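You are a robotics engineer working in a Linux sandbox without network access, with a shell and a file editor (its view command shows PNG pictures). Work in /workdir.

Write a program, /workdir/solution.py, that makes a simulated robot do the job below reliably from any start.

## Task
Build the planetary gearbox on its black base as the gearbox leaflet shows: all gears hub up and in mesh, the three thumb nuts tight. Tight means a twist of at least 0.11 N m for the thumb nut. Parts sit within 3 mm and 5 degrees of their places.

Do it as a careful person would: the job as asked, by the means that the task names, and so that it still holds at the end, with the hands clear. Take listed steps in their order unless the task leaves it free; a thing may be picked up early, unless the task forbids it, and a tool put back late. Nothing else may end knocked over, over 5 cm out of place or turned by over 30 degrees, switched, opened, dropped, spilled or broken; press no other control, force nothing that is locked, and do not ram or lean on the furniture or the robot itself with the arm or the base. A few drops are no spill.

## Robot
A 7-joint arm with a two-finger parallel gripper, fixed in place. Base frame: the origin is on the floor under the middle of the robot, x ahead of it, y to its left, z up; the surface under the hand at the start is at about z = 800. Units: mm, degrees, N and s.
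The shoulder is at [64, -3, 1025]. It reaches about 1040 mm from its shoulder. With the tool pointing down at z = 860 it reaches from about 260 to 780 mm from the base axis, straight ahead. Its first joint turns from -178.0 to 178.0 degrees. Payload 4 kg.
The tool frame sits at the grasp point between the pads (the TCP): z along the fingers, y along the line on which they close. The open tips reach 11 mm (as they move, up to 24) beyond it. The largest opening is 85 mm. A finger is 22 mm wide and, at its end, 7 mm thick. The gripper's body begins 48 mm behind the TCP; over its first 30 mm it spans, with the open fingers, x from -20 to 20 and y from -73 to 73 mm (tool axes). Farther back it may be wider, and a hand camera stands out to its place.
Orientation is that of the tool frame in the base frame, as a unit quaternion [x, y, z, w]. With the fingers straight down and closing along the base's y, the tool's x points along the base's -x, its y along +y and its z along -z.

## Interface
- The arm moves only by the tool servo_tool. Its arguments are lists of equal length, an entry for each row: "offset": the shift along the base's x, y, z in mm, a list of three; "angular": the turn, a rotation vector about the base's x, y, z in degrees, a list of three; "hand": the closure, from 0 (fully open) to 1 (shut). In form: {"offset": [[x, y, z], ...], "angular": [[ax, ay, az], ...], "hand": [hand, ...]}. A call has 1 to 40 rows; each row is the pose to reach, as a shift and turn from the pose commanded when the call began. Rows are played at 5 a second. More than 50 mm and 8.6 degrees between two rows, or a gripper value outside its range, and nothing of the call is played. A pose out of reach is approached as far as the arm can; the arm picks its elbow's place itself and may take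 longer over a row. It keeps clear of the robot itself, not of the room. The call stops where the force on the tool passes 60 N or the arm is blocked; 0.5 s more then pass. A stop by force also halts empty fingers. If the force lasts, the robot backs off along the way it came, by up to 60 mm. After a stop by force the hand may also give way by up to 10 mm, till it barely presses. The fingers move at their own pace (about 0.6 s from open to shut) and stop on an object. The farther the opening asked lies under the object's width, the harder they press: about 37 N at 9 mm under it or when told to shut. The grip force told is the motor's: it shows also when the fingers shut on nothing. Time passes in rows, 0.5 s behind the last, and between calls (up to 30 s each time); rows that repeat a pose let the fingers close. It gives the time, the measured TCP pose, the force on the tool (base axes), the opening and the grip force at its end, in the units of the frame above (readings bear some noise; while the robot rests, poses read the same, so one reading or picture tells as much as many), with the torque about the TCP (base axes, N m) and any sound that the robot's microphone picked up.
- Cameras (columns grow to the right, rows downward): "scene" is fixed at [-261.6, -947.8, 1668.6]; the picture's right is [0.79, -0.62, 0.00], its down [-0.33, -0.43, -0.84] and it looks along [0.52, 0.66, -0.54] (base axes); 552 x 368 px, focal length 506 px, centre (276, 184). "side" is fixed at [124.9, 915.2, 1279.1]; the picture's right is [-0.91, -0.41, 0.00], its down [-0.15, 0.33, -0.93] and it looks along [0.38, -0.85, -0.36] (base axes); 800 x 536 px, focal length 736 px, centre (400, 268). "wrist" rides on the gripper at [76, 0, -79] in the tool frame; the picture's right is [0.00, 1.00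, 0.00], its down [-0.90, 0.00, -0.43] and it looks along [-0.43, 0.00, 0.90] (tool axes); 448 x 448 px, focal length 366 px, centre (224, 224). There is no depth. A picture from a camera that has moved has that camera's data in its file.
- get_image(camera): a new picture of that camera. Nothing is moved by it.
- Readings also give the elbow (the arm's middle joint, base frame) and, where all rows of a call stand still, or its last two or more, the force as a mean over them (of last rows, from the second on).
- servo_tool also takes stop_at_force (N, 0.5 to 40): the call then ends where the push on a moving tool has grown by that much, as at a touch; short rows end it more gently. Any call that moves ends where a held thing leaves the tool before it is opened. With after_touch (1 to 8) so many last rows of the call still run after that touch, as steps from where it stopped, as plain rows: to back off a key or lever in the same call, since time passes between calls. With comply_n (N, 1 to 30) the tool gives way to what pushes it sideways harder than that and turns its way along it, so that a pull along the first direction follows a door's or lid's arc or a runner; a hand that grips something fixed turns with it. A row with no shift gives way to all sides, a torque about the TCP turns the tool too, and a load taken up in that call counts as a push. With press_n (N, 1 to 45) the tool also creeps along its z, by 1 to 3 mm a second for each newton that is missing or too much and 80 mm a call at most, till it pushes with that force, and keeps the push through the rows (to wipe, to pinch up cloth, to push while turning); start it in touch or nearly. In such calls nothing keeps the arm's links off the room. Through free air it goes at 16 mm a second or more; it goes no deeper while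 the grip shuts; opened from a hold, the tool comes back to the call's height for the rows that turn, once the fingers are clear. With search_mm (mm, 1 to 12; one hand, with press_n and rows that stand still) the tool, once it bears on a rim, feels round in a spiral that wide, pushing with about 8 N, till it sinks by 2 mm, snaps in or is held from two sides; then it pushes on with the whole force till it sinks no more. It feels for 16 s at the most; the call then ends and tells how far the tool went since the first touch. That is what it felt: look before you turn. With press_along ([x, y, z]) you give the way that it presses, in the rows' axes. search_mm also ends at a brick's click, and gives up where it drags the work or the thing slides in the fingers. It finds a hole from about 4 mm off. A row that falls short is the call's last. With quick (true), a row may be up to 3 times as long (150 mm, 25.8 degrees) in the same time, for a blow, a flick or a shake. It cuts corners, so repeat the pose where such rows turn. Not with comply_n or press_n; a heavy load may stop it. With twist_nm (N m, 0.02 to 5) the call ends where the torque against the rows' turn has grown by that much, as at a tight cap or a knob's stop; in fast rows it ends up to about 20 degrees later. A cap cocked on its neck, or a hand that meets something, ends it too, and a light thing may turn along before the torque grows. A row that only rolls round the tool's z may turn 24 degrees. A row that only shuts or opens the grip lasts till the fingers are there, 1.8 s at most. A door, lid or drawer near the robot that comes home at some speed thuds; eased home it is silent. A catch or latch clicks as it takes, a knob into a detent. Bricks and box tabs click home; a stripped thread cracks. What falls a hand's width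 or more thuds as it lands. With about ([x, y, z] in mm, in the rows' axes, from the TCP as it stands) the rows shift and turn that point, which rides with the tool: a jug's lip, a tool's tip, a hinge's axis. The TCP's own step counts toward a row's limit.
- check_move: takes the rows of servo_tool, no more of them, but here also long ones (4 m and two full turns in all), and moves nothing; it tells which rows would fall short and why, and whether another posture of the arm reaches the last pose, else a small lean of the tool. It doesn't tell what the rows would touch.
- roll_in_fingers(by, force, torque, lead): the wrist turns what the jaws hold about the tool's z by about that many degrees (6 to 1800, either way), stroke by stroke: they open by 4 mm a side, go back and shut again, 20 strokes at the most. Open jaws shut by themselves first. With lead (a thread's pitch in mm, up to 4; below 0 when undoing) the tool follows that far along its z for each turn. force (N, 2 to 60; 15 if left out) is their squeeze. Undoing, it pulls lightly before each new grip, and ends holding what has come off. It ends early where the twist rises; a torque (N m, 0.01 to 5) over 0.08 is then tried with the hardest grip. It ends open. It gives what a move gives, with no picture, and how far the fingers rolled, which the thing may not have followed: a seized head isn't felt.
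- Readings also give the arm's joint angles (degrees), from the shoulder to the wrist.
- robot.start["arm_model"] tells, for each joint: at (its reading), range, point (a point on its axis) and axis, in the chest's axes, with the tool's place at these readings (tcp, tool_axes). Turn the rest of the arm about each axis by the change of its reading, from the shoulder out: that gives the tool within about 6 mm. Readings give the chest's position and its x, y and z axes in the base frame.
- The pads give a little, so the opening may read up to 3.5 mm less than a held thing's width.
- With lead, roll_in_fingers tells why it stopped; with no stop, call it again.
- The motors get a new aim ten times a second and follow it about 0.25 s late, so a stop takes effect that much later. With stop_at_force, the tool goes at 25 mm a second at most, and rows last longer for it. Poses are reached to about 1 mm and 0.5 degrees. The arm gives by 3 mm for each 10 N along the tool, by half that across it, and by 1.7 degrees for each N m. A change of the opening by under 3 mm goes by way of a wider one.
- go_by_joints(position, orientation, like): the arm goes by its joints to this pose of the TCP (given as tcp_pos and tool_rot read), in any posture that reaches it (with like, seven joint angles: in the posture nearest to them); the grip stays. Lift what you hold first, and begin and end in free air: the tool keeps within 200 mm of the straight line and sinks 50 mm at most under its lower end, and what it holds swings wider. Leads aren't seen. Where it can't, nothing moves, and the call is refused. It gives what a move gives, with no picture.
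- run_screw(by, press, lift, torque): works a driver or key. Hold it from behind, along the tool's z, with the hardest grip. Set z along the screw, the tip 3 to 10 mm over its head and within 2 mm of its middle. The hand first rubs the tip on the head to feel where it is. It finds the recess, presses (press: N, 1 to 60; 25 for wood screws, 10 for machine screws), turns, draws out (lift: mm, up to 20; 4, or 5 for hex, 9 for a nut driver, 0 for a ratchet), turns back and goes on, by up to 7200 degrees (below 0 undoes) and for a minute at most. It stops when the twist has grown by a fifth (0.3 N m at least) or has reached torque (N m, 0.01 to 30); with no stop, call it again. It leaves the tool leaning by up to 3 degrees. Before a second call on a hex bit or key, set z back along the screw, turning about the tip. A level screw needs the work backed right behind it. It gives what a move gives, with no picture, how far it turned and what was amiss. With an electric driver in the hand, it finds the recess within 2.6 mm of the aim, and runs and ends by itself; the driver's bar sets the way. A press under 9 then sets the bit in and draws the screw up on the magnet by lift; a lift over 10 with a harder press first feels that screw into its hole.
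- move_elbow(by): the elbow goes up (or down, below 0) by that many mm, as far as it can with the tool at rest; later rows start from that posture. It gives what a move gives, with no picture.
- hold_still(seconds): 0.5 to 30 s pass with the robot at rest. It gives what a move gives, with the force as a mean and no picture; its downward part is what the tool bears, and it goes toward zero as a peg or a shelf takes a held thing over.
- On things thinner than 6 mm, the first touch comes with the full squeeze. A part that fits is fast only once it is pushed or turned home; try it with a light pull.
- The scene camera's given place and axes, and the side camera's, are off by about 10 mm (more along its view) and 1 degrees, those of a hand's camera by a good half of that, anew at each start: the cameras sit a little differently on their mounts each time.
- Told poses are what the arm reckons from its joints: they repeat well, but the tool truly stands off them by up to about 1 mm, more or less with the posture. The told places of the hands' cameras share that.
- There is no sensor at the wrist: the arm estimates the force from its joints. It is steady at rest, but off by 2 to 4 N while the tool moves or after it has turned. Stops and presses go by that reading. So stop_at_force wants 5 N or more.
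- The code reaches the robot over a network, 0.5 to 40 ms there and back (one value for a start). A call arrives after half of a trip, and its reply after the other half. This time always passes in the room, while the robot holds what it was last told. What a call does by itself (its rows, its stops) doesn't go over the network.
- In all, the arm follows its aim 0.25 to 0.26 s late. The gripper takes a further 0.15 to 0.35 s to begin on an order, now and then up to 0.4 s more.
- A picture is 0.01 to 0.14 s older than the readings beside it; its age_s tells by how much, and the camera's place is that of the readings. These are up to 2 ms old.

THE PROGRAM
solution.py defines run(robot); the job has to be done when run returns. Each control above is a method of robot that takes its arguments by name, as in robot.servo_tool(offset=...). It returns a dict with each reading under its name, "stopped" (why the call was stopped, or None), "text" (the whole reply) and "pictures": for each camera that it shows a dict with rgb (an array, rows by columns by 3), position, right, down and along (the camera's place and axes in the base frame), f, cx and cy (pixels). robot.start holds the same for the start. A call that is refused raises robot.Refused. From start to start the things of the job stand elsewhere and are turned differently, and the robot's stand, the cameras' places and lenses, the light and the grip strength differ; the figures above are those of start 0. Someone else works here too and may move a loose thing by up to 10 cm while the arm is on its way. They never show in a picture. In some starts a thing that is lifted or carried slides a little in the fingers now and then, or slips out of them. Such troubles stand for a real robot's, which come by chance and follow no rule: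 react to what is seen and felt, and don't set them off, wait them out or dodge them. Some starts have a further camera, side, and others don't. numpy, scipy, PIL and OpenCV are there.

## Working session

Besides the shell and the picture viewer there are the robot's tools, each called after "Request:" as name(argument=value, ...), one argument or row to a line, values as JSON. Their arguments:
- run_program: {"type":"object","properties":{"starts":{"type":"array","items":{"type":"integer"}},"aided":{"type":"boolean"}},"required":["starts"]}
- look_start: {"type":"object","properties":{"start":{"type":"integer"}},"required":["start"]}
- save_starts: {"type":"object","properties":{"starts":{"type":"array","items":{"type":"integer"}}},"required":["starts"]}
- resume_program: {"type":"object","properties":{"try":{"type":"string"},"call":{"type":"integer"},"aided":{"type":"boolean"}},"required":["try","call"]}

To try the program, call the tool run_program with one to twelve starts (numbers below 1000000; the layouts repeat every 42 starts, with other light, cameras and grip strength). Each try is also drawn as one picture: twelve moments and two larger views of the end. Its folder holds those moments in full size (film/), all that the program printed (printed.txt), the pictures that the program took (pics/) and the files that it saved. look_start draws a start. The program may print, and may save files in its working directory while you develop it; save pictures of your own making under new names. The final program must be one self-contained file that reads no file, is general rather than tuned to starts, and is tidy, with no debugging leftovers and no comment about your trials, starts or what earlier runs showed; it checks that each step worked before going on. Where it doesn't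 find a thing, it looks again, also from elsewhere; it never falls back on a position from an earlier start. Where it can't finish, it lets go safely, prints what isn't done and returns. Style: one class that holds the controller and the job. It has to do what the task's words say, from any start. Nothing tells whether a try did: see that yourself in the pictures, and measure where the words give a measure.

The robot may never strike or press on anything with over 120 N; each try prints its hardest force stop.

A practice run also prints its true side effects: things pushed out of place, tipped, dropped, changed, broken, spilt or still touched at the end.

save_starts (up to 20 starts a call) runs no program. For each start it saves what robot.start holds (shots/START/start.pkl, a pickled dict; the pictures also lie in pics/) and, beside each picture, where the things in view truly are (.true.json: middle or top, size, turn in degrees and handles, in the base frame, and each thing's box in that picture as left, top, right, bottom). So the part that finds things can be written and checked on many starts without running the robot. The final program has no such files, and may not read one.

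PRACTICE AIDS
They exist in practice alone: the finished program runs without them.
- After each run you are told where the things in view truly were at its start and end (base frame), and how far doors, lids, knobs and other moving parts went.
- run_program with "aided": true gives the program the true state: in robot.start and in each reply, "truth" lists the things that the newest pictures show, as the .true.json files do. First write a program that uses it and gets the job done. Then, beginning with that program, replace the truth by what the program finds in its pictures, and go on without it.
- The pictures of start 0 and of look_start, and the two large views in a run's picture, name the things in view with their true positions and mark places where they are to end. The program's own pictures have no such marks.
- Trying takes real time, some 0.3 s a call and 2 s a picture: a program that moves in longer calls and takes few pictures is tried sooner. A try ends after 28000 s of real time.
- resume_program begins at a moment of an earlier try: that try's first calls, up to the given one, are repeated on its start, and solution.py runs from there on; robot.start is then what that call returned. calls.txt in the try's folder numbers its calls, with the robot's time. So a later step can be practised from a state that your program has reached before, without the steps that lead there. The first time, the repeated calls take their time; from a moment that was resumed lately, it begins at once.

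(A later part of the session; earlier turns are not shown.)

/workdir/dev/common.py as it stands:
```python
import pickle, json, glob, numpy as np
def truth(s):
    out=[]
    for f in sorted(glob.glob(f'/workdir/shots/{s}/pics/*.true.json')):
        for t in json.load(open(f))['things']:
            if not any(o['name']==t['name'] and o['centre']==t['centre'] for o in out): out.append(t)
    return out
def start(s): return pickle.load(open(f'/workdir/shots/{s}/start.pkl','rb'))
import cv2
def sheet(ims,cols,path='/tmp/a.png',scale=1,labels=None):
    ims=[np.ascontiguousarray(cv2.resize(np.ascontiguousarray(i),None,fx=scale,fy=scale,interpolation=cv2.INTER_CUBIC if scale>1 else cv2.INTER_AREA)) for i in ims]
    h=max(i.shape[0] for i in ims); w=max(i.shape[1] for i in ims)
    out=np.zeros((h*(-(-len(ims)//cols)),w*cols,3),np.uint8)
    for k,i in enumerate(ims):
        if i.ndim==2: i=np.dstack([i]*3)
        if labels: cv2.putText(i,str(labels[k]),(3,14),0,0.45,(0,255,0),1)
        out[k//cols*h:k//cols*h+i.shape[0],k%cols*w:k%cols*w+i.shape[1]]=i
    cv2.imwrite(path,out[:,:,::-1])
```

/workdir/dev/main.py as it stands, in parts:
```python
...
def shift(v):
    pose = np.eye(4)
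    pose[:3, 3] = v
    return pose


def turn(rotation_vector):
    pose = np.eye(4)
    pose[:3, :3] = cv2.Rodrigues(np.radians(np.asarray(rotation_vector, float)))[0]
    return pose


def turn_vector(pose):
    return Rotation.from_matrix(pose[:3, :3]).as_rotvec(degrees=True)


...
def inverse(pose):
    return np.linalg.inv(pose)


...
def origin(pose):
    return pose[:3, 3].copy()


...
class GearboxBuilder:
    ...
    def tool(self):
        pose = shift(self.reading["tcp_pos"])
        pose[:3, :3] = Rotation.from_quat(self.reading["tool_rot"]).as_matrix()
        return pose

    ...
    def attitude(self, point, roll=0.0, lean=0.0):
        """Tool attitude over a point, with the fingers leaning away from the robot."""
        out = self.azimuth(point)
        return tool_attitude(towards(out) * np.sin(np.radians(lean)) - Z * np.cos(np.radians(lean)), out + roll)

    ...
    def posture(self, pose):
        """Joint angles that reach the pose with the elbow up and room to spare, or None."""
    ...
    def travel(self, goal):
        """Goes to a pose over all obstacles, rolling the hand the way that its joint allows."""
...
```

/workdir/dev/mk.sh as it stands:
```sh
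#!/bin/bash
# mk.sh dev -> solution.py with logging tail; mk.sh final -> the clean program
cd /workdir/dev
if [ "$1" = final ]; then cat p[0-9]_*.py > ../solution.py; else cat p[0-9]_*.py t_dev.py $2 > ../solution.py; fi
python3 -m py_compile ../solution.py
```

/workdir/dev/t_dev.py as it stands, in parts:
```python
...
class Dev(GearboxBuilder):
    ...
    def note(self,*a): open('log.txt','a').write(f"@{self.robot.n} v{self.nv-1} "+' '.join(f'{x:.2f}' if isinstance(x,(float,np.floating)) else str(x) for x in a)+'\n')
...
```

```bash
cd /workdir/runs; awk '/^   #66 /,/^   #89 /' 008_start0/log.txt | cut -c1-260; echo; awk '/^   #94 /,/^   #112 /' 008_start3/log.txt | cut -c1-260;  awk '/^   #283 /,/^   #292 /' 008_start3/log.txt | cut -c1-300; awk '/^   #305 /,/^   #320 /' 008_start3/log.txt | cut -c1-300
```

```text
   #66 103.5 servo 6r [0. 0. 0.] [ 0. -0.  0.]  -> [593.0, 248.4, 852.0] F[-0.1, 0.6, 0.5] T[0.39, 0.24, -0.38] w19.2/0.2 q[20, 36, -7, 102, 10, 18, 52]  {'mean force': [-0.03, 0.48, 0.36]}
   #67 105.8 servo 9r [19.97 22.08 36.6 ] [ -5.1  24.6 -29.1]  -> [613.1, 269.6, 888.7] F[-1.2, -0.1, 0.1] T[0.4, 0.04, -0.46] w19.2/0.1 q[26, 49, 0, 60, 1, 71, 30]  {'mean force': [-1.05, -0.21, 0.02]}
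   #69 106.8 servo 2r [ -0.31   1.09 -20.09] [ 0.3  0.2 -0.1]  -> [612.1, 271.6, 868.7] F[-0.3, -0.3, 0.9] T[0.41, -0.03, -0.35] w19.2/0.0 q[26, 50, -1, 61, 0, 69, 30]  
   #70 108.7 servo 7r [  0.69  -0.91 -28.09] [-0.1 -0.2 -0.2] {'stop_at_force': 10} -> [613.5, 270.5, 841.0] F[-0.6, 0.2, 1.4] T[-0.08, -0.25, 0.17] w19.2/0.1 q[26, 52, 0, 63, 1, 65, 30]  
   #71 109.6 servo 2r [-0.71  0.19 -0.39] [0.1 0.2 0.4]  -> [612.4, 270.8, 840.7] F[0.6, 0.1, 0.5] T[-0.04, -0.05, 0.17] w19.2/0.2 q[26, 52, -1, 63, 0, 65, 30]  
   #72 110.5 servo 2r [ 0.39 -0.11 -0.09] [-0.  -0.2 -0.1]  -> [612.6, 270.8, 840.9] F[0.4, 0.2, 0.2] T[-0.05, -0.09, 0.19] w19.2/0.1 q[26, 52, -1, 63, 0, 65, 30]  
   #73 111.4 servo 2r [ 0.19 -0.11 -0.29] [-0.  -0.2 -0.1]  -> [613.5, 270.2, 839.6] F[0.3, 0.6, 0.7] T[-0.11, -0.07, 0.16] w19.2/0.0 q[25, 52, -1, 63, 0, 65, 30]  
   #74 113.1 servo 4r [0. 0. 0.] [-0.  0. -0.]  -> [613.4, 270.2, 839.6] F[1.1, 0.9, 0.2] T[-0.18, 0.07, 0.21] w8.0/36.8 q[26, 52, -1, 63, 1, 64, 30]  {'mean force': [1.01, 0.87, 0.33]}
   #75 114.0 servo 2r [0. 0. 0.] [-0. -0.  0.]  -> [613.4, 270.2, 839.6] F[1.1, 0.8, 0.3] T[-0.18, 0.06, 0.21] w8.0/36.6 q[26, 52, -1, 63, 1, 64, 30]  {'mean force': [1.09, 0.88, 0.29]}
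   #76 115.3 servo 4r [ 0.  0. 30.] [-0. -0.  0.]  -> [613.3, 270.5, 870.1] F[0.6, 0.4, -0.4] T[-0.06, 0.26, -0.11] w8.0/36.2 q[26, 50, 1, 62, 0, 68, 31]  
@76 v32 PICK True planet pin [612.79 270.69 814.87] pitch 0.00 roll 30.46 gap 11 w 8.00 36.20
   #77 118.1 servo 11r [ -88.81 -194.89   49.04] [  0.2   0.2 -28.9]  -> [524.6, 75.4, 918.9] F[0.4, 2.3, -0.4] T[-0.42, 0.1, 0.0] w8.0/37.0 q[14, 29, 7, 93, -4, 59, 22]  
@78 v33 CHECK_GRIP True [-0.39  0.13  0.  ] [0.   0.11 0.01] 1.21
   #79 119.2 servo 3r [  0.23   0.55 -11.76] [-0.1 -0.   0.1]  -> [524.5, 76.2, 907.4] F[0.2, 1.1, 1.9] T[-0.15, 0.04, -0.09] w8.0/36.8 q[14, 30, 7, 94, -4, 57, 22]  
   #80 120.2 servo 2r [ 0.33 -0.25 -0.26] [-0.1 -0.   0.1]  -> [524.9, 75.8, 906.9] F[0.0, 0.9, 1.4] T[-0.2, 0.02, -0.02] w8.0/37.2 q[14, 30, 7, 94, -4, 56, 22]  
   #81 121.0 servo 2r [-0.07  0.15  0.24] [0.1 0.4 0.1]  -> [525.0, 75.6, 906.9] F[-0.2, 0.6, 1.5] T[-0.12, 0.07, 0.02] w8.0/36.7 q[14, 30, 7, 94, -4, 57, 22]  
   #82 122.0 servo 2r [-0.17  0.35  0.24] [-0.1 -0.   0.1]  -> [524.1, 76.2, 907.0] F[1.0, 0.2, 0.9] T[-0.02, 0.16, -0.09] w8.0/36.5 q[14, 30, 7, 94, -4, 57, 23]  
   #83 124.8 servo 13r [  0.73  -0.25 -17.86] [-0.1 -0.  -0.5] {'stop_at_force': 7} -> [525.4, 76.0, 895.7] F[0.8, -1.5, 1.3] T[0.13, 0.12, 0.1] w8.0/36.6 q[14, 31, 7, 94, -4, 56, 22] stopped in row 12: the force on the tool changed by as much as was asked; th
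   #84 126.0 servo 3r [0. 0. 0.] [-0.  0. -0.]  -> [525.4, 76.0, 895.7] F[0.7, -1.2, 0.9] T[0.11, 0.13, 0.12] w8.0/36.7 q[14, 31, 7, 94, -4, 56, 22]  {'mean force': [0.76, -1.4, 0.94]}
@84 v33 left [ 0.39 -0.04  2.56]
   #85 127.5 servo 3r [0. 0. 0.] [-0.  0. -0.]  -> [525.4, 76.0, 895.7] F[0.4, -1.3, 0.5] T[0.12, 0.11, 0.12] w14.8/0.3 q[14, 31, 7, 94, -4, 56, 22]  {'mean force': [0.49, -1.42, 0.59]}
   #86 128.2 servo 1r [0. 0. 0.] [-0.  0. -0.]  -> [525.4, 76.0, 895.7] F[0.5, -1.4, 0.4] T[0.12, 0.1, 0.14] w14.8/0.1 q[14, 31, 7, 94, -4, 56, 22]  {'mean force': [0.44, -1.4, 0.45]}
   #87 129.7 servo 5r [ 0.33  0.28 48.  ] [-0.  0. -0.]  -> [525.8, 76.6, 943.6] F[0.6, 0.3, -2.6] T[0.12, 0.06, 0.12] w14.8/0.1 q[14, 27, 7, 90, -3, 63, 22]  
@88 v34 seen [-0.01  0.    2.08] 0.41 1.16
@88 v34 FIT None
   #89 132.4 servo 7r [0. 0. 0.] [ 0.  0. -0.]  -> [525.8, 76.6, 943.7] F[0.0, -0.1, -2.6] T[0.19, -0.02, 0.1] w84.8/0.2 q[14, 27, 7, 90, -3, 63, 22]  {'mean force': [0.04, -0.08, -2.73]}

   #94 150.3 servo 6r [0. 0. 0.] [-0. -0. -0.]  -> [577.5, 195.4, 880.1] F[0.6, 0.5, -0.7] T[-0.13, -0.02, 0.15] w19.1/0.0 q[46, 54, 57, 72, -42, 80, -32]  {'mean force': [0.45, 0.25, -0.41]}
   #95 153.0 servo 11r [ 2.79 -9.76  8.98] [ 3.6 -3.8 53.9]  -> [580.2, 186.1, 889.0] F[0.1, -0.1, -0.1] T[-0.06, -0.03, -0.01] w19.1/0.1 q[44, 46, 47, 78, -34, 70, 19]  {'mean force': [0.48, 0.12, -0.74]}
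   #97 154.0 servo 2r [  0.47  -0.6  -19.93] [-0.1  0.1  0.1]  -> [580.9, 185.0, 869.7] F[0.7, 1.6, -1.1] T[-0.31, 0.0, 0.12] w19.1/0.1 q[44, 48, 46, 80, -35, 67, 20]  
   #98 155.9 servo 7r [ -0.23   0.5  -28.63] [-0.1 -0.   0.1] {'stop_at_force': 10} -> [580.4, 185.8, 840.5] F[0.4, -1.6, 0.6] T[0.23, 0.08, 0.13] w19.1/0.1 q[43, 50, 44, 81, -36, 64, 21]  
   #99 156.8 servo 2r [ 0.27 -0.3   0.57] [-0.  -0.   0.1]  -> [580.6, 185.8, 841.6] F[-0.2, -1.6, 0.5] T[0.28, -0.21, 0.08] w19.1/0.0 q[43, 50, 44, 81, -36, 64, 21]  
   #100 157.7 servo 2r [ 0.07 -0.3  -0.53] [-0.1  0.1 -0.3]  -> [581.4, 184.9, 840.4] F[1.2, -2.3, 0.7] T[0.34, 0.19, -0.01] w19.1/0.1 q[43, 50, 44, 81, -36, 64, 20]  
   #101 158.6 servo 2r [-0.73  0.6   0.67] [ 0.2 -0.4  0.1]  -> [580.4, 185.9, 841.8] F[0.0, 0.2, 0.7] T[-0.03, 0.06, 0.02] w19.1/0.0 q[43, 50, 44, 82, -36, 63, 20]  
   #102 160.4 servo 4r [0. 0. 0.] [-0.  0.  0.]  -> [580.5, 185.8, 841.7] F[0.1, -0.6, 0.9] T[0.09, 0.15, -0.01] w8.1/21.7 q[43, 50, 44, 82, -36, 63, 20]  {'mean force': [0.02, -0.27, 0.93]}
   #103 161.3 servo 2r [0. 0. 0.] [-0.  0.  0.]  -> [580.4, 185.8, 841.7] F[0.2, -1.1, 0.9] T[0.2, 0.18, 0.0] w8.1/21.2 q[43, 50, 44, 82, -36, 63, 20]  {'mean force': [0.06, -0.77, 0.85]}
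   #104 162.6 servo 4r [ 0.  0. 30.] [-0.  0.  0.]  -> [580.3, 185.5, 871.8] F[0.0, -2.1, 0.4] T[0.31, 0.11, -0.06] w8.1/22.1 q[44, 48, 46, 80, -35, 67, 20]  
@104 v37 PICK True planet pin [580.67 185.5  815.34] pitch 0.00 roll -6.39 gap 11 w 8.10 22.10
   #105 164.7 servo 12r [ -56.8  -201.9    48.63] [  0.4  -0.  -32.4]  -> [543.5, 52.5, 927.9] F[-1.3, -0.3, 0.6] T[0.03, -0.21, -0.08] w0.0/16.2 q[38, 37, 54, 91, -33, 68, 15] stopped in row 8: the held thing left the tool; the commanded pose is now the measu
@105 v37 CHECK_GRIP False (log error) 'types.SimpleNamespace' object has no attribute 'score'
   #106 167.0 servo 9r [-20.   -68.9  -19.47] [ -0.4   0.5 -11.7]  -> [523.6, -14.6, 907.6] F[1.3, -0.5, 0.4] T[0.18, 0.23, -0.03] w0.0/15.9 q[33, 38, 57, 97, -34, 64, 15]  
   #107 167.9 servo 2r [-0.1  -1.8   0.83] [ 0.1  0.1 -0.4]  -> [523.3, -16.5, 908.2] F[0.1, -1.4, 0.8] T[0.26, 0.04, -0.03] w0.0/16.7 q[33, 38, 57, 96, -34, 65, 15]  
   #108 168.8 servo 2r [0.2  0.1  0.23] [-0.1 -0.4 -0.1]  -> [523.4, -16.5, 909.2] F[-0.4, -1.3, 0.8] T[0.14, 0.05, -0.02] w0.0/16.5 q[33, 38, 57, 97, -34, 65, 14]  
   #109 169.8 servo 2r [ 0.1   0.1  -0.77] [ 0.2 -0.1 -0.1]  -> [523.2, -16.6, 908.2] F[-0.3, -1.4, 1.2] T[0.2, -0.04, -0.02] w0.0/16.5 q[33, 37, 57, 97, -34, 64, 15]  
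   #110 172.9 servo 13r [  0.3    0.2  -17.77] [-0.1  0.3 -0.1] {'stop_at_force': 7} -> [524.4, -16.0, 890.3] F[0.9, 0.9, 0.0] T[-0.23, 0.19, 0.2] w0.0/16.1 q[32, 39, 56, 98, -36, 62, 15]  
   #111 174.0 servo 3r [0. 0. 0.] [-0. -0.  0.]  -> [524.5, -16.0, 890.6] F[1.2, 0.3, 0.0] T[-0.15, 0.24, 0.14] w0.0/16.1 q[32, 39, 56, 98, -36, 62, 15]  {'mean force': [1.0, 0.48, -0.08]}
@111 v37 left [ 0.46  0.86 -3.83]
   #112 175.7 servo 3r [0. 0. 0.] [-0. -0.  0.]  -> [524.5, -16.0, 890.7] F[0.1, 0.5, -0.2] T[-0.22, -0.01, 0.14] w14.7/0.1 q[32, 39, 56, 98, -36, 62, 15]  {'mean force': [0.42, 0.31, -0.12]}
   #283 450.1 servo 24r [-125.27  -38.31   63.98] [   0.2   -0.2 -161.3]  -> [493.9, 5.7, 935.4] F[2.6, 3.3, 1.8] T[-0.19, 0.42, 0.3] w8.1/22.1 q[28, 26, 40, 100, -19, 61, 26]  {'hardest press of base, trunk or arm so far': '72 N', 'stops so far': 7}
   #284 451.2 servo 3r [ -6.21  -1.28 -15.2 ] [ 0.1  0.1 -6.8]  -> [487.0, 4.7, 920.1] F[2.3, 0.9, -0.3] T[0.13, 0.33, 0.33] w8.1/21.7 q[30, 28, 42, 102, -21, 59, 22]  {'mean force': [2.55, 1.31, 0.39], 'hardest press of base, trunk or arm so far': '72 N', 'stops so far': 7}
@285 v111 CHECK_GRIP True [-1.64 -0.73  0.  ] [-0.01 -0.21  0.16] 1.04
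   #286 452.4 servo 3r [  2.19  -0.98 -11.89] [ 0.1 -0.3  0. ]  -> [489.0, 3.4, 908.4] F[2.5, 3.4, 2.3] T[-0.48, 0.36, 0.45] w8.1/21.2 q[29, 28, 42, 103, -23, 56, 23]  {'hardest press of base, trunk or arm so far': '72 N', 'stops so far': 7}
   #287 453.4 servo 2r [ 0.19  0.32 -0.19] [-0.2  0.1  0. ]  -> [489.9, 3.8, 908.6] F[2.2, 2.7, 3.9] T[-0.22, 0.33, 0.53] w8.1/21.7 q[29, 29, 42, 103, -22, 57, 23]  {'hardest press of base, trunk or arm so far': '72 N', 'stops so far': 7}
   #288 454.3 servo 2r [-0.71 -0.08 -0.39] [ 0.  -0.3 -0.1]  -> [489.1, 3.7, 908.4] F[1.7, 2.8, 4.1] T[-0.11, 0.24, 0.51] w8.1/21.8 q[29, 28, 42, 104, -22, 56, 23]  {'hardest press of base, trunk or arm so far': '72 N', 'stops so far': 7}
   #289 455.2 servo 2r [ 0.09  0.02 -0.19] [ 0.1  0.5 -0.1]  -> [489.2, 3.8, 908.5] F[1.4, 2.0, 4.0] T[-0.02, 0.28, 0.47] w8.1/21.9 q[29, 29, 42, 103, -23, 57, 22]  {'hardest press of base, trunk or arm so far': '72 N', 'stops so far': 7}
   #290 456.4 servo 13r [ -0.01  -0.08 -18.29] [-0.1 -0.1  0.5] {'stop_at_force': 7} -> [488.9, 3.8, 908.5] F[-0.7, 0.6, 1.3] T[-0.19, -0.03, -0.09] w8.1/22.1 q[29, 29, 42, 103, -22, 57, 22] stopped in row 3: the force on the tool changed by as much as was asked; the commanded pose now lies on the r
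   #291 457.5 servo 3r [0. 0. 0.] [0. 0. 0.]  -> [489.1, 3.8, 908.5] F[0.0, 0.3, 1.0] T[-0.19, 0.06, -0.07] w8.1/21.8 q[29, 29, 42, 103, -22, 57, 22]  {'mean force': [-0.21, 0.4, 1.11], 'hardest press of base, trunk or arm so far': '72 N', 'stops so far': 7}
@291 v111 left [ 0.2  -0.15 14.3 ]
   #292 459.0 servo 3r [0. 0. 0.] [0. 0. 0.]  -> [489.2, 3.8, 908.5] F[0.2, 0.5, 0.0] T[-0.09, 0.0, -0.08] w14.7/0.1 q[29, 29, 42, 103, -22, 57, 22]  {'mean force': [0.49, 0.31, 0.41], 'hardest press of base, trunk or arm so far': '72 N', 'stops so far': 7}
   #305 480.0 servo 7r [  0.2   -0.16 -27.97] [-0.1 -0.   0.1] {'stop_at_force': 10} -> [544.9, 405.9, 837.2] F[0.0, -1.9, 1.8] T[0.37, -0.02, 0.09] w28.3/0.0 q[50, 56, 23, 59, -20, 69, 12]  {'hardest press of base, trunk or arm so far': '72 N', 'stops so far': 7}
   #306 480.9 servo 2r [-0.    0.14  0.73] [-0.1 -0.   0.1]  -> [545.1, 406.0, 838.7] F[-0.5, 0.6, -0.2] T[-0.09, -0.02, 0.2] w28.3/0.1 q[50, 55, 24, 59, -20, 69, 12]  {'hardest press of base, trunk or arm so far': '72 N', 'stops so far': 7}
   #307 481.9 servo 2r [-0.2   0.04 -0.77] [0.3 0.2 0.1]  -> [545.2, 405.8, 837.7] F[0.4, -1.0, -0.9] T[0.08, 0.02, 0.01] w28.3/0.0 q[50, 55, 23, 59, -20, 69, 12]  {'hardest press of base, trunk or arm so far': '72 N', 'stops so far': 7}
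   #308 482.8 servo 2r [-0.3   0.24  0.23] [-0.1 -0.  -0.4]  -> [544.5, 406.8, 838.0] F[-1.1, -1.2, -0.1] T[0.26, -0.22, -0.11] w28.3/0.2 q[50, 55, 23, 59, -20, 69, 12]  {'hardest press of base, trunk or arm so far': '72 N', 'stops so far': 7}
   #309 484.5 servo 4r [0. 0. 0.] [ 0.  0. -0.]  -> [544.5, 406.8, 838.0] F[0.0, -1.7, -0.7] T[0.26, 0.0, -0.07] w15.6/18.0 q[50, 55, 23, 59, -20, 69, 12]  {'mean force': [-0.28, -1.56, -0.36], 'hardest press of base, trunk or arm so far': '72 N', 'stops so far': 7}
   #310 485.4 servo 2r [0. 0. 0.] [ 0.  0. -0.]  -> [544.5, 406.7, 838.0] F[0.0, -1.6, -0.7] T[0.27, 0.0, -0.07] w15.6/18.3 q[50, 55, 23, 59, -20, 69, 12]  {'mean force': [0.01, -1.58, -0.65], 'hardest press of base, trunk or arm so far': '72 N', 'stops so far': 7}
   #311 486.7 servo 4r [ 0.  0. 30.] [ 0.  0. -0.]  -> [544.7, 406.0, 867.7] F[-0.4, 1.0, -1.2] T[-0.2, -0.07, -0.01] w15.6/19.0 q[49, 54, 23, 57, -20, 73, 11]  {'hardest press of base, trunk or arm so far': '72 N', 'stops so far': 7}
@311 v115 PICK True sun gear [544.9  406.04 810.82] pitch 0.00 roll 0.23 gap 11 w 15.60 19.00
   #312 491.1 servo 19r [ -32.85 -401.6    66.89] [ -0.1  -0.  -17.5]  -> [511.7, 4.4, 935.1] F[0.2, -0.4, 0.9] T[0.11, 0.13, 0.18] w15.6/18.6 q[23, 28, 33, 96, -16, 62, 38]  {'hardest press of base, trunk or arm so far': '72 N', 'stops so far': 7}
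@313 v116 CHECK_GRIP True [ 1.34 -0.32  0.  ] [-0.01 -0.06 -1.05] 1.08
   #314 492.3 servo 3r [ -1.01  -0.82 -12.51] [ 0.2 -0.4 -1. ]  -> [512.0, 3.5, 924.9] F[2.8, -1.2, 4.8] T[0.12, 0.15, 0.07] w15.6/18.0 q[22, 28, 32, 98, -17, 59, 38]  {'hardest press of base, trunk or arm so far': '72 N', 'stops so far': 7}
   #315 493.2 servo 2r [-1.31  0.08 -2.31] [-0.2  0.6 -0.1]  -> [511.7, 3.3, 924.4] F[3.1, -1.5, 7.1] T[0.2, 0.13, 0.18] w15.6/18.3 q[22, 28, 32, 97, -17, 60, 38]  {'hardest press of base, trunk or arm so far': '72 N', 'stops so far': 7}
   #316 494.1 servo 2r [-1.01  0.28 -1.81] [-0.1  0.  -0.1]  -> [512.1, 3.0, 923.4] F[2.8, 0.0, 8.7] T[-0.21, -0.04, 0.12] w16.1/18.2 q[22, 28, 32, 98, -17, 59, 37]  {'hardest press of base, trunk or arm so far': '72 N', 'stops so far': 7}
   #317 495.1 servo 2r [-1.41  0.58 -0.81] [0.3 0.3 0.1]  -> [510.3, 3.9, 922.9] F[3.4, -0.4, 8.2] T[-0.14, 0.08, 0.24] w16.1/18.2 q[22, 28, 32, 98, -17, 59, 38]  {'hardest press of base, trunk or arm so far': '72 N', 'stops so far': 7}
   #318 496.6 servo 17r [  0.39  -0.32 -24.01] [-0.3 -0.   0.2] {'stop_at_force': 7} -> [510.6, 4.4, 920.9] F[0.3, -1.4, 1.1] T[0.09, 0.04, -0.23] w16.1/18.5 q[22, 28, 32, 98, -18, 59, 38] stopped in row 5: the force on the tool changed by as much as was asked; the commanded pose now lies on the row
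   #319 497.7 servo 3r [0. 0. 0.] [-0. -0.  0.]  -> [510.6, 4.4, 920.9] F[0.5, -1.3, 1.0] T[0.09, 0.03, -0.24] w16.1/18.2 q[22, 28, 32, 98, -18, 59, 38]  {'mean force': [0.51, -1.3, 1.04], 'hardest press of base, trunk or arm so far': '72 N', 'stops so far': 7}
@319 v116 left [ 0.01  1.18 18.02]
   #320 499.4 servo 3r [0. 0. 0.] [-0. -0.  0.]  -> [510.6, 4.4, 920.9] F[1.0, -1.3, 0.8] T[0.12, 0.11, -0.25] w24.4/0.1 q[22, 28, 32, 98, -18, 59, 38]  {'mean force': [0.53, -1.13, 0.63], 'hardest press of base, trunk or arm so far': '72 N', 'stops so far': 7}
```

```bash
cd /workdir/runs; grep -n 'stopped\|short\|blocked' 008_start3/log.txt | cut -c1-520 | head -12; echo; grep 'stopped' 008_start0/log.txt | cut -c150-700 | head -3; awk '/^   #/{print $1, $(NF)}' 008_start3/log.txt >/dev/null; grep -o '^   #[0-9]* \|q\[[^]]*\]' 008_start3/log.txt | paste - - | head -62 | awk '{printf "%s %s%s%s%s%s%s%s | ", $1,$2,$3,$4,$5,$6,$7,$8}'
```

```text
66:   #83 133.3 servo 12r [  0.52   0.19 -17.38] [0.  0.  0.1] {'stop_at_force': 7} -> [524.6, 25.6, 895.6] F[1.1, -0.3, -0.4] T[0.02, 0.07, 0.21] w8.1/22.0 q[29, 34, 41, 97, -25, 59, 67] stopped in row 11: the force on the tool changed by as much as was asked; the commanded pose now lies on the row's line, as far along as the tool got {'stopped in row 11': "the force on the tool changed by as much as was asked; the commanded pose now lies on the row's line, as far along as the tool got"}
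89:   #105 164.7 servo 12r [ -56.8  -201.9    48.63] [  0.4  -0.  -32.4]  -> [543.5, 52.5, 927.9] F[-1.3, -0.3, 0.6] T[0.03, -0.21, -0.08] w0.0/16.2 q[38, 37, 54, 91, -33, 68, 15] stopped in row 8: the held thing left the tool; the commanded pose is now the measured one {'stopped in row 8': 'the held thing left the tool; the commanded pose is now the measured one'}
147:   #167 265.8 servo 24r [-60.94 711.13  12.75] [ 8.9 35.8 63. ]  -> [560.3, -359.1, 895.3] F[-0.6, 2.2, 1.8] T[-0.37, -0.06, -0.1] w84.9/0.0 q[3, 97, 126, 106, -118, 105, 175] stopped in row 8: the arm was blocked (forearm on something outside); the commanded pose is now the measured one {'the forearm leant on something, up to 44 N': '', 'hardest press of base, trunk or arm so far': '43 N', 'stops so far': 1, 'stopped in row 8': 'the arm was blocked (forearm on something outside); the commanded pose is now the 
148:   #168 266.9 servo 19r [-38.04 502.83 -18.45] [ 8.3 25.  50.5]  -> [557.0, -345.2, 901.3] F[-0.9, 1.2, 0.7] T[-0.3, -0.17, 0.0] w84.9/0.1 q[4, 98, 128, 108, -118, 108, 175] stopped in row 3: the arm was blocked (forearm on something outside); the commanded pose is now the measured one {'the forearm leant on something, up to 55 N': '', 'hardest press of base, trunk or arm so far': '51 N', 'stops so far': 2, 'stopped in row 3': 'the arm was blocked (forearm on something outside); the commanded pose is now the me
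149:   #169 268.0 servo 18r [-34.74 488.93 -24.45] [ 8.2 24.5 49.9]  -> [556.1, -335.6, 906.7] F[-2.2, -0.2, 1.6] T[0.03, -0.26, -0.03] w84.9/0.0 q[4, 98, 130, 108, -118, 110, 175] stopped in row 3: the arm was blocked (forearm on something outside); the commanded pose is now the measured one {'out of reach, approached as far as the arm can': 'row 3 (row 3: joint 6, 7 at its end (1 is at the shoulder); short by 20.0 mm and 2.0 degrees)', 'the forearm leant on something, up to 41 N': '', 'hardest press of base, trun
151:   #170 269.6 servo 14r [ 73.29 377.77 -14.39] [ 6.7 41.1 63.6]  -> [559.5, -329.9, 920.7] F[-0.8, 2.3, 0.5] T[-0.19, -0.11, -0.15] w84.9/0.1 q[3, 97, 133, 107, -118, 112, 176] stopped in row 3: the arm was blocked (forearm on something outside); the commanded pose is now the measured one {'out of reach, approached as far as the arm can': 'row 3 (row 3: joint 6, 7 at its end (1 is at the shoulder); short by 25.0 mm and 6.0 degrees)', 'the forearm leant on something, up to 35 N': '', 'hardest press of base, trun
152:   #171 270.6 servo 14r [ 69.89 372.07 -28.39] [ 6.7 40.9 61.8]  -> [568.7, -302.2, 932.3] F[-0.9, 1.4, 1.2] T[-0.25, -0.21, -0.12] w84.9/0.0 q[4, 98, 138, 106, -118, 117, 175]  {'out of reach, approached as far as the arm can': 'row 2 (row 2: joint 6, 7 at its end (1 is at the shoulder); short by 6.0 mm and 2.0 degrees)', 'the forearm leant on something, up to 51 N': '', 'hardest press of base, trunk or arm so far': '51 N', 'stops so far': 4}
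153:   #172 271.6 servo 13r [ 60.69 344.37 -39.99] [ 7.4 39.3 57.2]  -> [569.1, -300.5, 930.2] F[-1.0, 1.4, 1.0] T[-0.2, -0.24, -0.13] w84.9/0.0 q[4, 99, 138, 106, -118, 117, 175]  {'out of reach, approached as far as the arm can': 'row 2 (row 2: joint 6, 7 at its end (1 is at the shoulder); short by 28.0 mm and 6.0 degrees)', 'the forearm leant on something, up to 52 N': '', 'hardest press of base, trunk or arm so far': '51 N', 'stops so far': 4}
155:   #173 273.9 servo 19r [-52.18 589.58 -52.96] [ 6.5 23.8 57.4]  -> [566.3, -301.1, 930.6] F[0.3, 0.4, 0.4] T[0.04, 0.05, -0.23] w84.9/0.0 q[4, 99, 138, 106, -117, 117, 175] stopped in row 3: the arm was blocked (forearm on something outside); the commanded pose is now the measured one {'out of reach, approached as far as the arm can': 'row 2 (row 2: joint 6, 7 at its end (1 is at the shoulder); short by 29.0 mm and 3.0 degrees)', 'the forearm leant on something, up to 72 N': '', 'hardest press of base, trunk o
156:   #174 274.9 servo 19r [-49.38 590.18 -53.36] [ 6.8 23.6 58.1]  -> [565.9, -295.4, 931.2] F[-0.4, 1.6, 1.3] T[-0.14, -0.22, -0.24] w84.9/0.1 q[5, 98, 139, 106, -116, 118, 175]  {'out of reach, approached as far as the arm can': 'row 2 (row 2: joint 6, 7 at its end (1 is at the shoulder); short by 29.0 mm and 3.0 degrees)', 'the forearm leant on something, up to 53 N': '', 'hardest press of base, trunk or arm so far': '72 N', 'stops so far': 5}
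157:   #175 276.0 servo 19r [-48.98 584.48 -53.96] [ 6.9 23.  57.9]  -> [564.6, -293.4, 933.9] F[0.1, 0.2, 0.2] T[-0.09, -0.1, -0.03] w84.9/0.0 q[5, 98, 139, 107, -116, 118, 175] stopped in row 3: the arm was blocked (forearm on something outside); the commanded pose is now the measured one {'out of reach, approached as far as the arm can': 'row 2 (row 2: joint 6, 7 at its end (1 is at the shoulder); short by 29.0 mm and 3.0 degrees)', 'the forearm leant on something, up to 58 N': '', 'hardest press of base, trunk 
159:   #176 276.9 servo 18r [-42.22 573.23 -48.01] [ 7.3 23.3 57. ]  -> [564.8, -287.1, 936.3] F[-1.6, 1.5, 0.8] T[-0.19, -0.25, 0.0] w84.9/0.1 q[6, 98, 139, 107, -115, 118, 175]  {'out of reach, approached as far as the arm can': 'row 2 (row 2: joint 6, 7 at its end (1 is at the shoulder); short by 30.0 mm and 4.0 degrees)', 'the forearm leant on something, up to 34 N': '', 'hardest press of base, trunk or arm so far': '72 N', 'stops so far': 6}

/36.6 q[14, 31, 7, 94, -4, 56, 22] stopped in row 12: the force on the tool changed by as much as was asked; the commanded pose now lies on the row's line, as far along as the tool got {'stopped in row 12': "the force on the tool changed by as much as was asked; the commanded pose now lies on the row's line, as far along as the tool got"}
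0/36.7 q[17, 30, 18, 97, -11, 54, -11] stopped in row 11: the force on the tool changed by as much as was asked; the commanded pose now lies on the row's line, as far along as the tool got {'stopped in row 11': "the force on the tool changed by as much as was asked; the commanded pose now lies on the row's line, as far along as the tool got"}
8.0/36.8 q[14, 27, 10, 102, -6, 53, 4] stopped in row 11: the force on the tool changed by as much as was asked; the commanded pose now lies on the row's line, as far along as the tool got {'stopped in row 11': "the force on the tool changed by as much as was asked; the commanded pose now lies on the row's line, as far along as the tool got"}
#1 q[116,13,136,99,-21,62,3] | #2 q[120,15,140,101,-23,58,24] | #4 q[116,7,126,113,-14,47,17] | #6 q[128,-8,127,125,14,26,-11] | #8 q[150,-26,142,92,17,68,-86] | #10 q[154,-24,147,94,14,66,-160] | #12 q[136,-3,140,124,0,32,-134] | #14 q[141,-36,118,90,33,74,-27] | #16 q[136,-46,99,92,46,82,34] | #18 q[117,-47,72,124,66,70,70] | #20 q[134,-55,85,95,55,91,100] | #22 q[121,-25,85,98,35,73,29] | #24 q[68,-21,103,109,35,45,-30] | #26 q[40,-19,59,124,32,45,-34] | #28 q[43,-24,35,131,31,48,-37] | #30 q[59,-21,30,131,23,45,-27] | #32 q[75,-8,34,123,9,39,-9] | #34 q[79,10,33,107,-10,39,10] | #36 q[65,29,31,81,-23,50,17] | #38 q[65,16,38,102,-18,42,16] | #40 q[60,5,44,114,-8,38,8] | #42 q[40,6,65,114,-11,39,12] | #44 q[11,20,62,103,-31,46,28] | #46 q[-14,34,57,83,-42,55,30] | #48 q[-8,41,53,70,-42,61,26] | #50 q[10,31,53,86,-37,53,28] | #52 q[26,25,52,94,-32,48,27] | #54 q[35,23,49,96,-28,47,24] | #56 q[42,24,46,94,-29,47,24] | #58 q[49,29,41,85,-28,50,22] | #60 q[53,38,37,68,-30,57,18] | #62 q[38,57,30,50,-24,84,42] | #64 q[0,44,-41,123,-38,-35,20] | #66 q[0,44,-41,123,-38,-35,20] | #67 q[42,53,36,58,-29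,77,46] | #69 q[42,55,35,59,-29,74,46] | #70 q[42,56,34,61,-30,71,47] | #71 q[42,56,34,61,-30,71,47] | #72 q[42,56,34,61,-30,70,47] | #73 q[42,56,34,61,-30,71,47] | #74 q[42,56,34,61,-30,71,47] | #75 q[42,56,34,61,-30,71,47] | #76 q[42,54,34,59,-28,74,46] | #77 q[30,32,42,95,-24,62,66] | #79 q[30,33,41,96,-24,60,67] | #80 q[30,33,41,96,-24,60,67] | #81 q[30,33,42,96,-24,60,67] | #82 q[30,33,41,96,-24,60,67] | #83 q[29,34,41,97,-25,59,67] | #84 q[29,34,41,97,-25,59,67] | #85 q[29,34,40,96,-25,59,68] | #86 q[29,34,40,96,-25,59,68] | #87 q[30,30,42,92,-22,66,65] | #89 q[30,31,42,92,-22,66,65] | #90 q[34,47,31,72,-22,72,77] | #92 q[46,54,57,72,-42,80,-32] | #94 q[46,54,57,72,-42,80,-32] | #95 q[44,46,47,78,-34,70,19] | #97 q[44,48,46,80,-35,67,20] | #98 q[43,50,44,81,-36,64,21] | #99 q[43,50,44,81,-36,64,21] | #100 q[43,50,44,81,-36,64,20] | 
```

View /workdir/runs/008_start3/film.png

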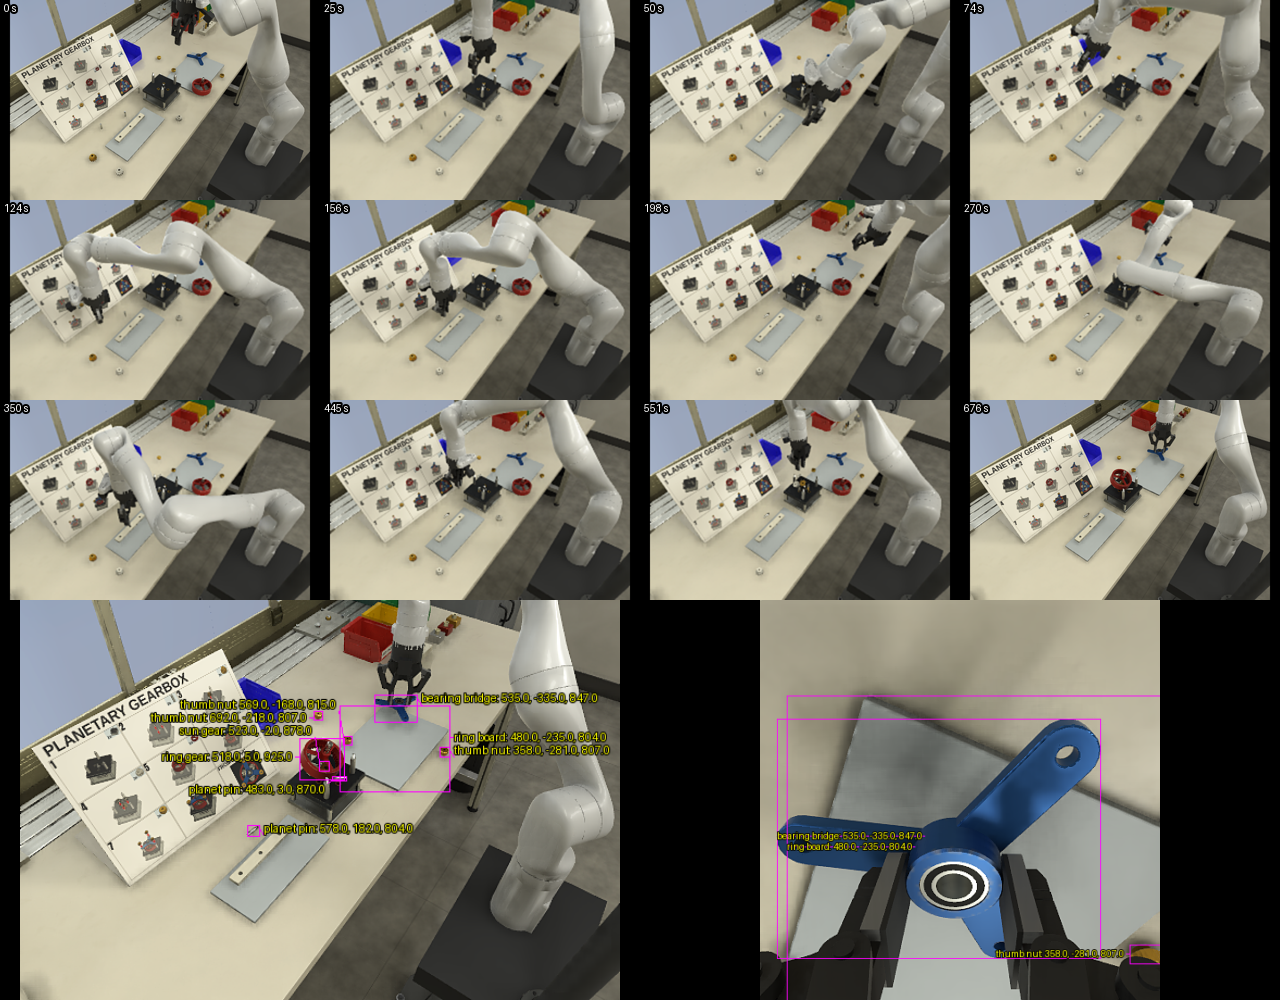

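```bash
cd /workdir/dev; python3 -c "
from common import *
for s in range(42):
    r=start(s); print(s,np.round(r['joint angles']).astype(int).tolist(),np.round(r['tcp_pos']).astype(int).tolist(),end=' | ' if s%2==0 else '\n')
print(start(0)['arm_model'])
"; grep -o '^   #[0-9]* \|q\[[^]]*\]' ../runs/008_start3/log.txt | paste - - | sed -n 100,112p
```

```text
0 [53, 15, 1, 80, 0, 85, 128] [316, 334, 1095] | 1 [-6, 17, -39, 78, 10, 89, 148] [437, 155, 1116]
2 [-48, 3, 2, 81, 0, 96, -130] [277, -255, 1170] | 3 [48, 33, 96, 82, -33, 100, -138] [458, -41, 1116]
4 [-22, 13, 20, 72, -4, 95, -139] [390, -243, 1151] | 5 [63, 16, -1, 83, 0, 81, 116] [251, 386, 1069]
6 [50, 33, 97, 81, -34, 101, -139] [459, -24, 1120] | 7 [116, -21, 75, 87, 20, 98, 141] [368, 78, 1156]
8 [-24, 14, -44, 84, 10, 86, 160] [438, 69, 1106] | 9 [-13, 1, 7, 86, 0, 93, -160] [361, -106, 1153]
10 [108, -27, 70, 83, 26, 105, 147] [376, -4, 1177] | 11 [52, 3, -1, 84, 0, 92, 128] [265, 267, 1149]
12 [-36, 23, -64, 85, 20, 85, 152] [457, 52, 1081] | 13 [118, -22, 74, 90, 22, 96, 137] [366, 88, 1139]
14 [112, -24, 72, 86, 24, 101, 143] [375, 38, 1164] | 15 [0, 9, 16, 76, -3, 95, -164] [434, -86, 1158]
16 [52, 15, 0, 81, 0, 84, 128] [318, 332, 1091] | 17 [7, 28, -33, 64, 14, 92, 144] [503, 207, 1102]
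18 [-12, 13, 21, 76, -4, 92, -148] [421, -185, 1138] | 19 [108, -28, 69, 84, 27, 105, 146] [376, -5, 1172]
20 [53, 34, 97, 83, -34, 100, -141] [460, -8, 1111] | 21 [-110, -28, -71, 85, -27, 103, -145] [376, 23, 1155]
22 [112, -26, 71, 87, 25, 101, 142] [374, 30, 1159] | 23 [71, 5, 0, 84, 0, 91, 109] [174, 334, 1138]
24 [107, -34, 65, 88, 32, 106, 144] [375, -34, 1156] | 25 [-25, 13, 18, 71, -4, 96, -138] [386, -250, 1156]
26 [27, 15, -12, 70, 3, 95, 142] [399, 243, 1152] | 27 [115, -23, 73, 88, 22, 98, 140] [371, 65, 1152]
28 [-17, 1, 7, 86, 0, 94, -156] [354, -128, 1156] | 29 [-120, -30, -70, 89, -29, 101, -133] [376, -28, 1134]
30 [19, 1, -6, 86, 0, 93, 155] [352, 136, 1154] | 31 [32, 26, -8, 68, 4, 86, 140] [454, 300, 1074]
32 [-42, 11, 3, 88, -1, 82, -135] [337, -273, 1083] | 33 [-9, 1, 8, 82, 0, 97, -162] [365, -94, 1176]
34 [-22, 1, 11, 81, 0, 98, -147] [334, -173, 1177] | 35 [-9, 17, -44, 78, 12, 90, 146] [433, 155, 1120]
36 [-120, -30, -70, 90, -29, 100, -133] [375, -32, 1129] | 37 [78, 6, 0, 81, 0, 93, 102] [133, 352, 1148]
38 [117, -25, 72, 91, 24, 97, 137] [371, 66, 1139] | 39 [-15, 13, 21, 71, -5, 97, -145] [412, -202, 1162]
40 [54, 3, 0, 82, 0, 95, 126] [257, 274, 1162] | 41 [2, 13, 31, 77, -6, 92, -152] [437, -143, 1136]
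{'at': [53.07, 14.81, 1.09, 80.2, -0.27, 85.02, 127.98], 'range': [[-175.0, 175.0], [-126.0, 126.0], [-175.0, 175.0], [2.0, 145.0], [-175.0, 175.0], [-117.0, 117.0], [-175.0, 175.0]], 'point': [[60.0, 0.0, -128.4], [64.3, -3.2, 0.0], [101.7, 35.9, 203.4], [129.0, 82.8, 406.8], [251.8, 250.3, 388.6], [316.7, 333.6, 379.3], [316.5, 333.6, 211.9]], 'axis': [[0.0, 0.0, 1.0], [-0.7994, 0.6009, 0.0], [-0.1536, -0.2043, -0.9668], [-0.7881, 0.6155, -0.0049], [-0.6135, -0.7849, 0.0872], [-0.7879, 0.6158, -0.0001], [0.0001, 0.0003, 1.0]], 'slides': [False, False, False, False, False, False, False], 'tcp': [316.5, 333.6, 69.8], 'tool_axes': [[-1.0, 0.0006, 0.0001], [0.0006, 1.0, -0.0003], [-0.0001, -0.0003, -1.0]]}
   #161 	q[-13, 67, 67, 87, -109, 44, 39]
   #163 	q[-24, 71, 75, 54, -78, 68, 92]
   #165 	q[-12, 86, 96, 84, -122, 69, 175]
   #167 	q[3, 97, 126, 106, -118, 105, 175]
   #168 	q[4, 98, 128, 108, -118, 108, 175]
   #169 	q[4, 98, 130, 108, -118, 110, 175]
   #170 	q[3, 97, 133, 107, -118, 112, 176]
   #171 	q[4, 98, 138, 106, -118, 117, 175]
   #172 	q[4, 99, 138, 106, -118, 117, 175]
   #173 	q[4, 99, 138, 106, -117, 117, 175]
   #174 	q[5, 98, 139, 106, -116, 118, 175]
   #175 	q[5, 98, 139, 107, -116, 118, 175]
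   #176 	q[6, 98, 139, 107, -115, 118, 175]
```

```bash
cd /workdir/dev; cat > t_exp.py <<'EOF'

def _run(self):
    R=self.robot
    def gj(p,roll,lean=0):
        p=np.array(p,float); pose=shift(p)@self.attitude(p,roll,lean); q=self.posture(pose); t=self.reading['clock']
        try: self.reading=R.go_by_joints(position=p.tolist(),orientation=Rotation.from_matrix(pose[:3,:3]).as_quat().tolist(),like=q.tolist())
        except R.Refused as e: self.note('refused',e); return pose
        self.note('GJ',self.reading['clock']-t,(np.array(self.reading['joint angles'])-q).round(1),origin(self.tool)-p,turn_vector(self.tool@inverse(pose)))
        return pose
    gj([450,0,1100],0); self.note(self.reading['text'])
    gj([450,0,1100],150); gj([450,0,1100],-150); gj([450,300,1050],0); gj([450,-300,1050],0); gj([460,-300,1050],0); pose=gj([520,0,1030],0)
    self.travel(pose@turn(Z*120)); self.travel(pose@turn(Z*-120)); self.travel(pose)
    t=self.reading['clock']; self.reading=R.move_elbow(by=200); self.note(self.reading['text'][:400],self.reading['clock']-t)
    pose=gj([520,0,1030],0)
    c=np.zeros(3)
    def step(d,n=2,**o):
        nonlocal c
        d=np.array(d,float); c=c+d
        self.reading=R.servo_tool(offset=[(d*min(1,(k+1)/max(n-1,1))).tolist() for k in range(n)],angular=[[0,0,0]]*n,hand=[0]*n,**o)
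        self.note('ST',d,n,'err',origin(self.tool)-origin(pose)-c,turn_vector(self.tool@inverse(pose)),self.reading['force'])
    for ax in (X,Y,Z):
        for k in range(6): step(0.3*ax)
        for k in range(8): step(-0.3*ax)
    for n in (2,4,10):
        step(20*Z,n); step(0*Z,10); step(-20*Z,n); step(0*Z,10)
    for k in range(6): step(-2*Z,3)
    for k in range(3): step(0*Z,25)
    for amp in (1.0,2.0):
      for rep in range(2):
        k=np.arange(12); off=np.c_[np.cos(k*1.6),np.sin(k*1.6),np.sin(k*2.1)]*(amp*(1-k/11))[:,None]
        self.reading=R.servo_tool(offset=off.tolist(),angular=[[0,0,0]]*12,hand=[0]*12)
        self.note('DITHER',amp,'err',origin(self.tool)-origin(pose)-c,turn_vector(self.tool@inverse(pose)),self.reading['force'])
Dev.run=_run
EOF
./mk.sh dev t_exp.py
```

```text
(no output)
```

Request:
run_program(
  starts=[3],
  aided=true,
)

```text
start 3: the program ran to its end; ended at 164 s after 80 calls; force stops 0; side effects: none; picture: runs/009_start3/film.png
truly, at the start (base frame, mm): planet pin middle [581.0, 186.0, 815.0], turned 66.0 degrees; planet gear middle [430.0, 392.0, 810.0], turned -21.0 degrees; planet pin middle [620.0, 45.0, 815.0], turned 104.0 degrees; planet gear middle [389.0, 69.0, 810.0], turned 15.0 degrees; planet pin middle [616.0, 290.0, 815.0], turned -164.0 degrees; planet gear middle [602.0, -98.0, 810.0], turned 47.0 degrees; sun gear middle [545.0, 406.0, 810.0], turned 108.0 degrees; ring gear middle [397.0, -140.0, 842.0], turned 15.0 degrees; bearing bridge middle [535.0, -335.0, 817.0], turned -74.0 degrees; thumb nut middle [569.0, -168.0, 815.0], turned -73.0 degrees; thumb nut middle [358.0, -281.0, 807.0], turned 19.0 degrees; thumb nut middle [692.0, -218.0, 807.0], turned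 -52.0 degrees; gearbox base middle [520.0, 5.0, 860.0], turned -90.0 degrees; ring board middle [480.0, -235.0, 804.0], turned -90.0 degrees; gear board middle [490.0, 225.0, 809.0], turned -90.0 degrees; gearbox leaflet middle [758.0, 207.0, 933.0], turned -95.0 degrees
truly, at the end (base frame, mm): planet pin middle [581.0, 186.0, 815.0], turned 66.0 degrees; planet gear middle [430.0, 392.0, 810.0], turned -21.0 degrees; planet pin middle [620.0, 45.0, 815.0], turned 104.0 degrees; planet gear middle [389.0, 69.0, 810.0], turned 15.0 degrees; planet pin middle [616.0, 290.0, 815.0], turned -164.0 degrees; planet gear middle [602.0, -98.0, 810.0], turned 47.0 degrees; sun gear middle [545.0, 406.0, 810.0], turned 108.0 degrees; ring gear middle [397.0, -140.0, 842.0], turned 15.0 degrees; bearing bridge middle [535.0, -335.0, 817.0], turned -74.0 degrees; thumb nut middle [569.0, -168.0, 815.0], turned -73.0 degrees; thumb nut middle [358.0, -281.0, 807.0], turned 19.0 degrees; thumb nut middle [692.0, -218.0, 807.0], turned -52.0 degrees; gearbox base middle [520.0, 5.0, 860.0], turned -90.0 degrees; gear board middle [490.0, 225.0, 809.0], turned -90.0 degrees; ring board middle [480.0, -235.0, 804.0], turned -90.0 degrees; gearbox leaflet middle [758.0, 207.0, 933.0], turned -95.0 degrees
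fitted 0 real 78 cpu 1 MB 131
```

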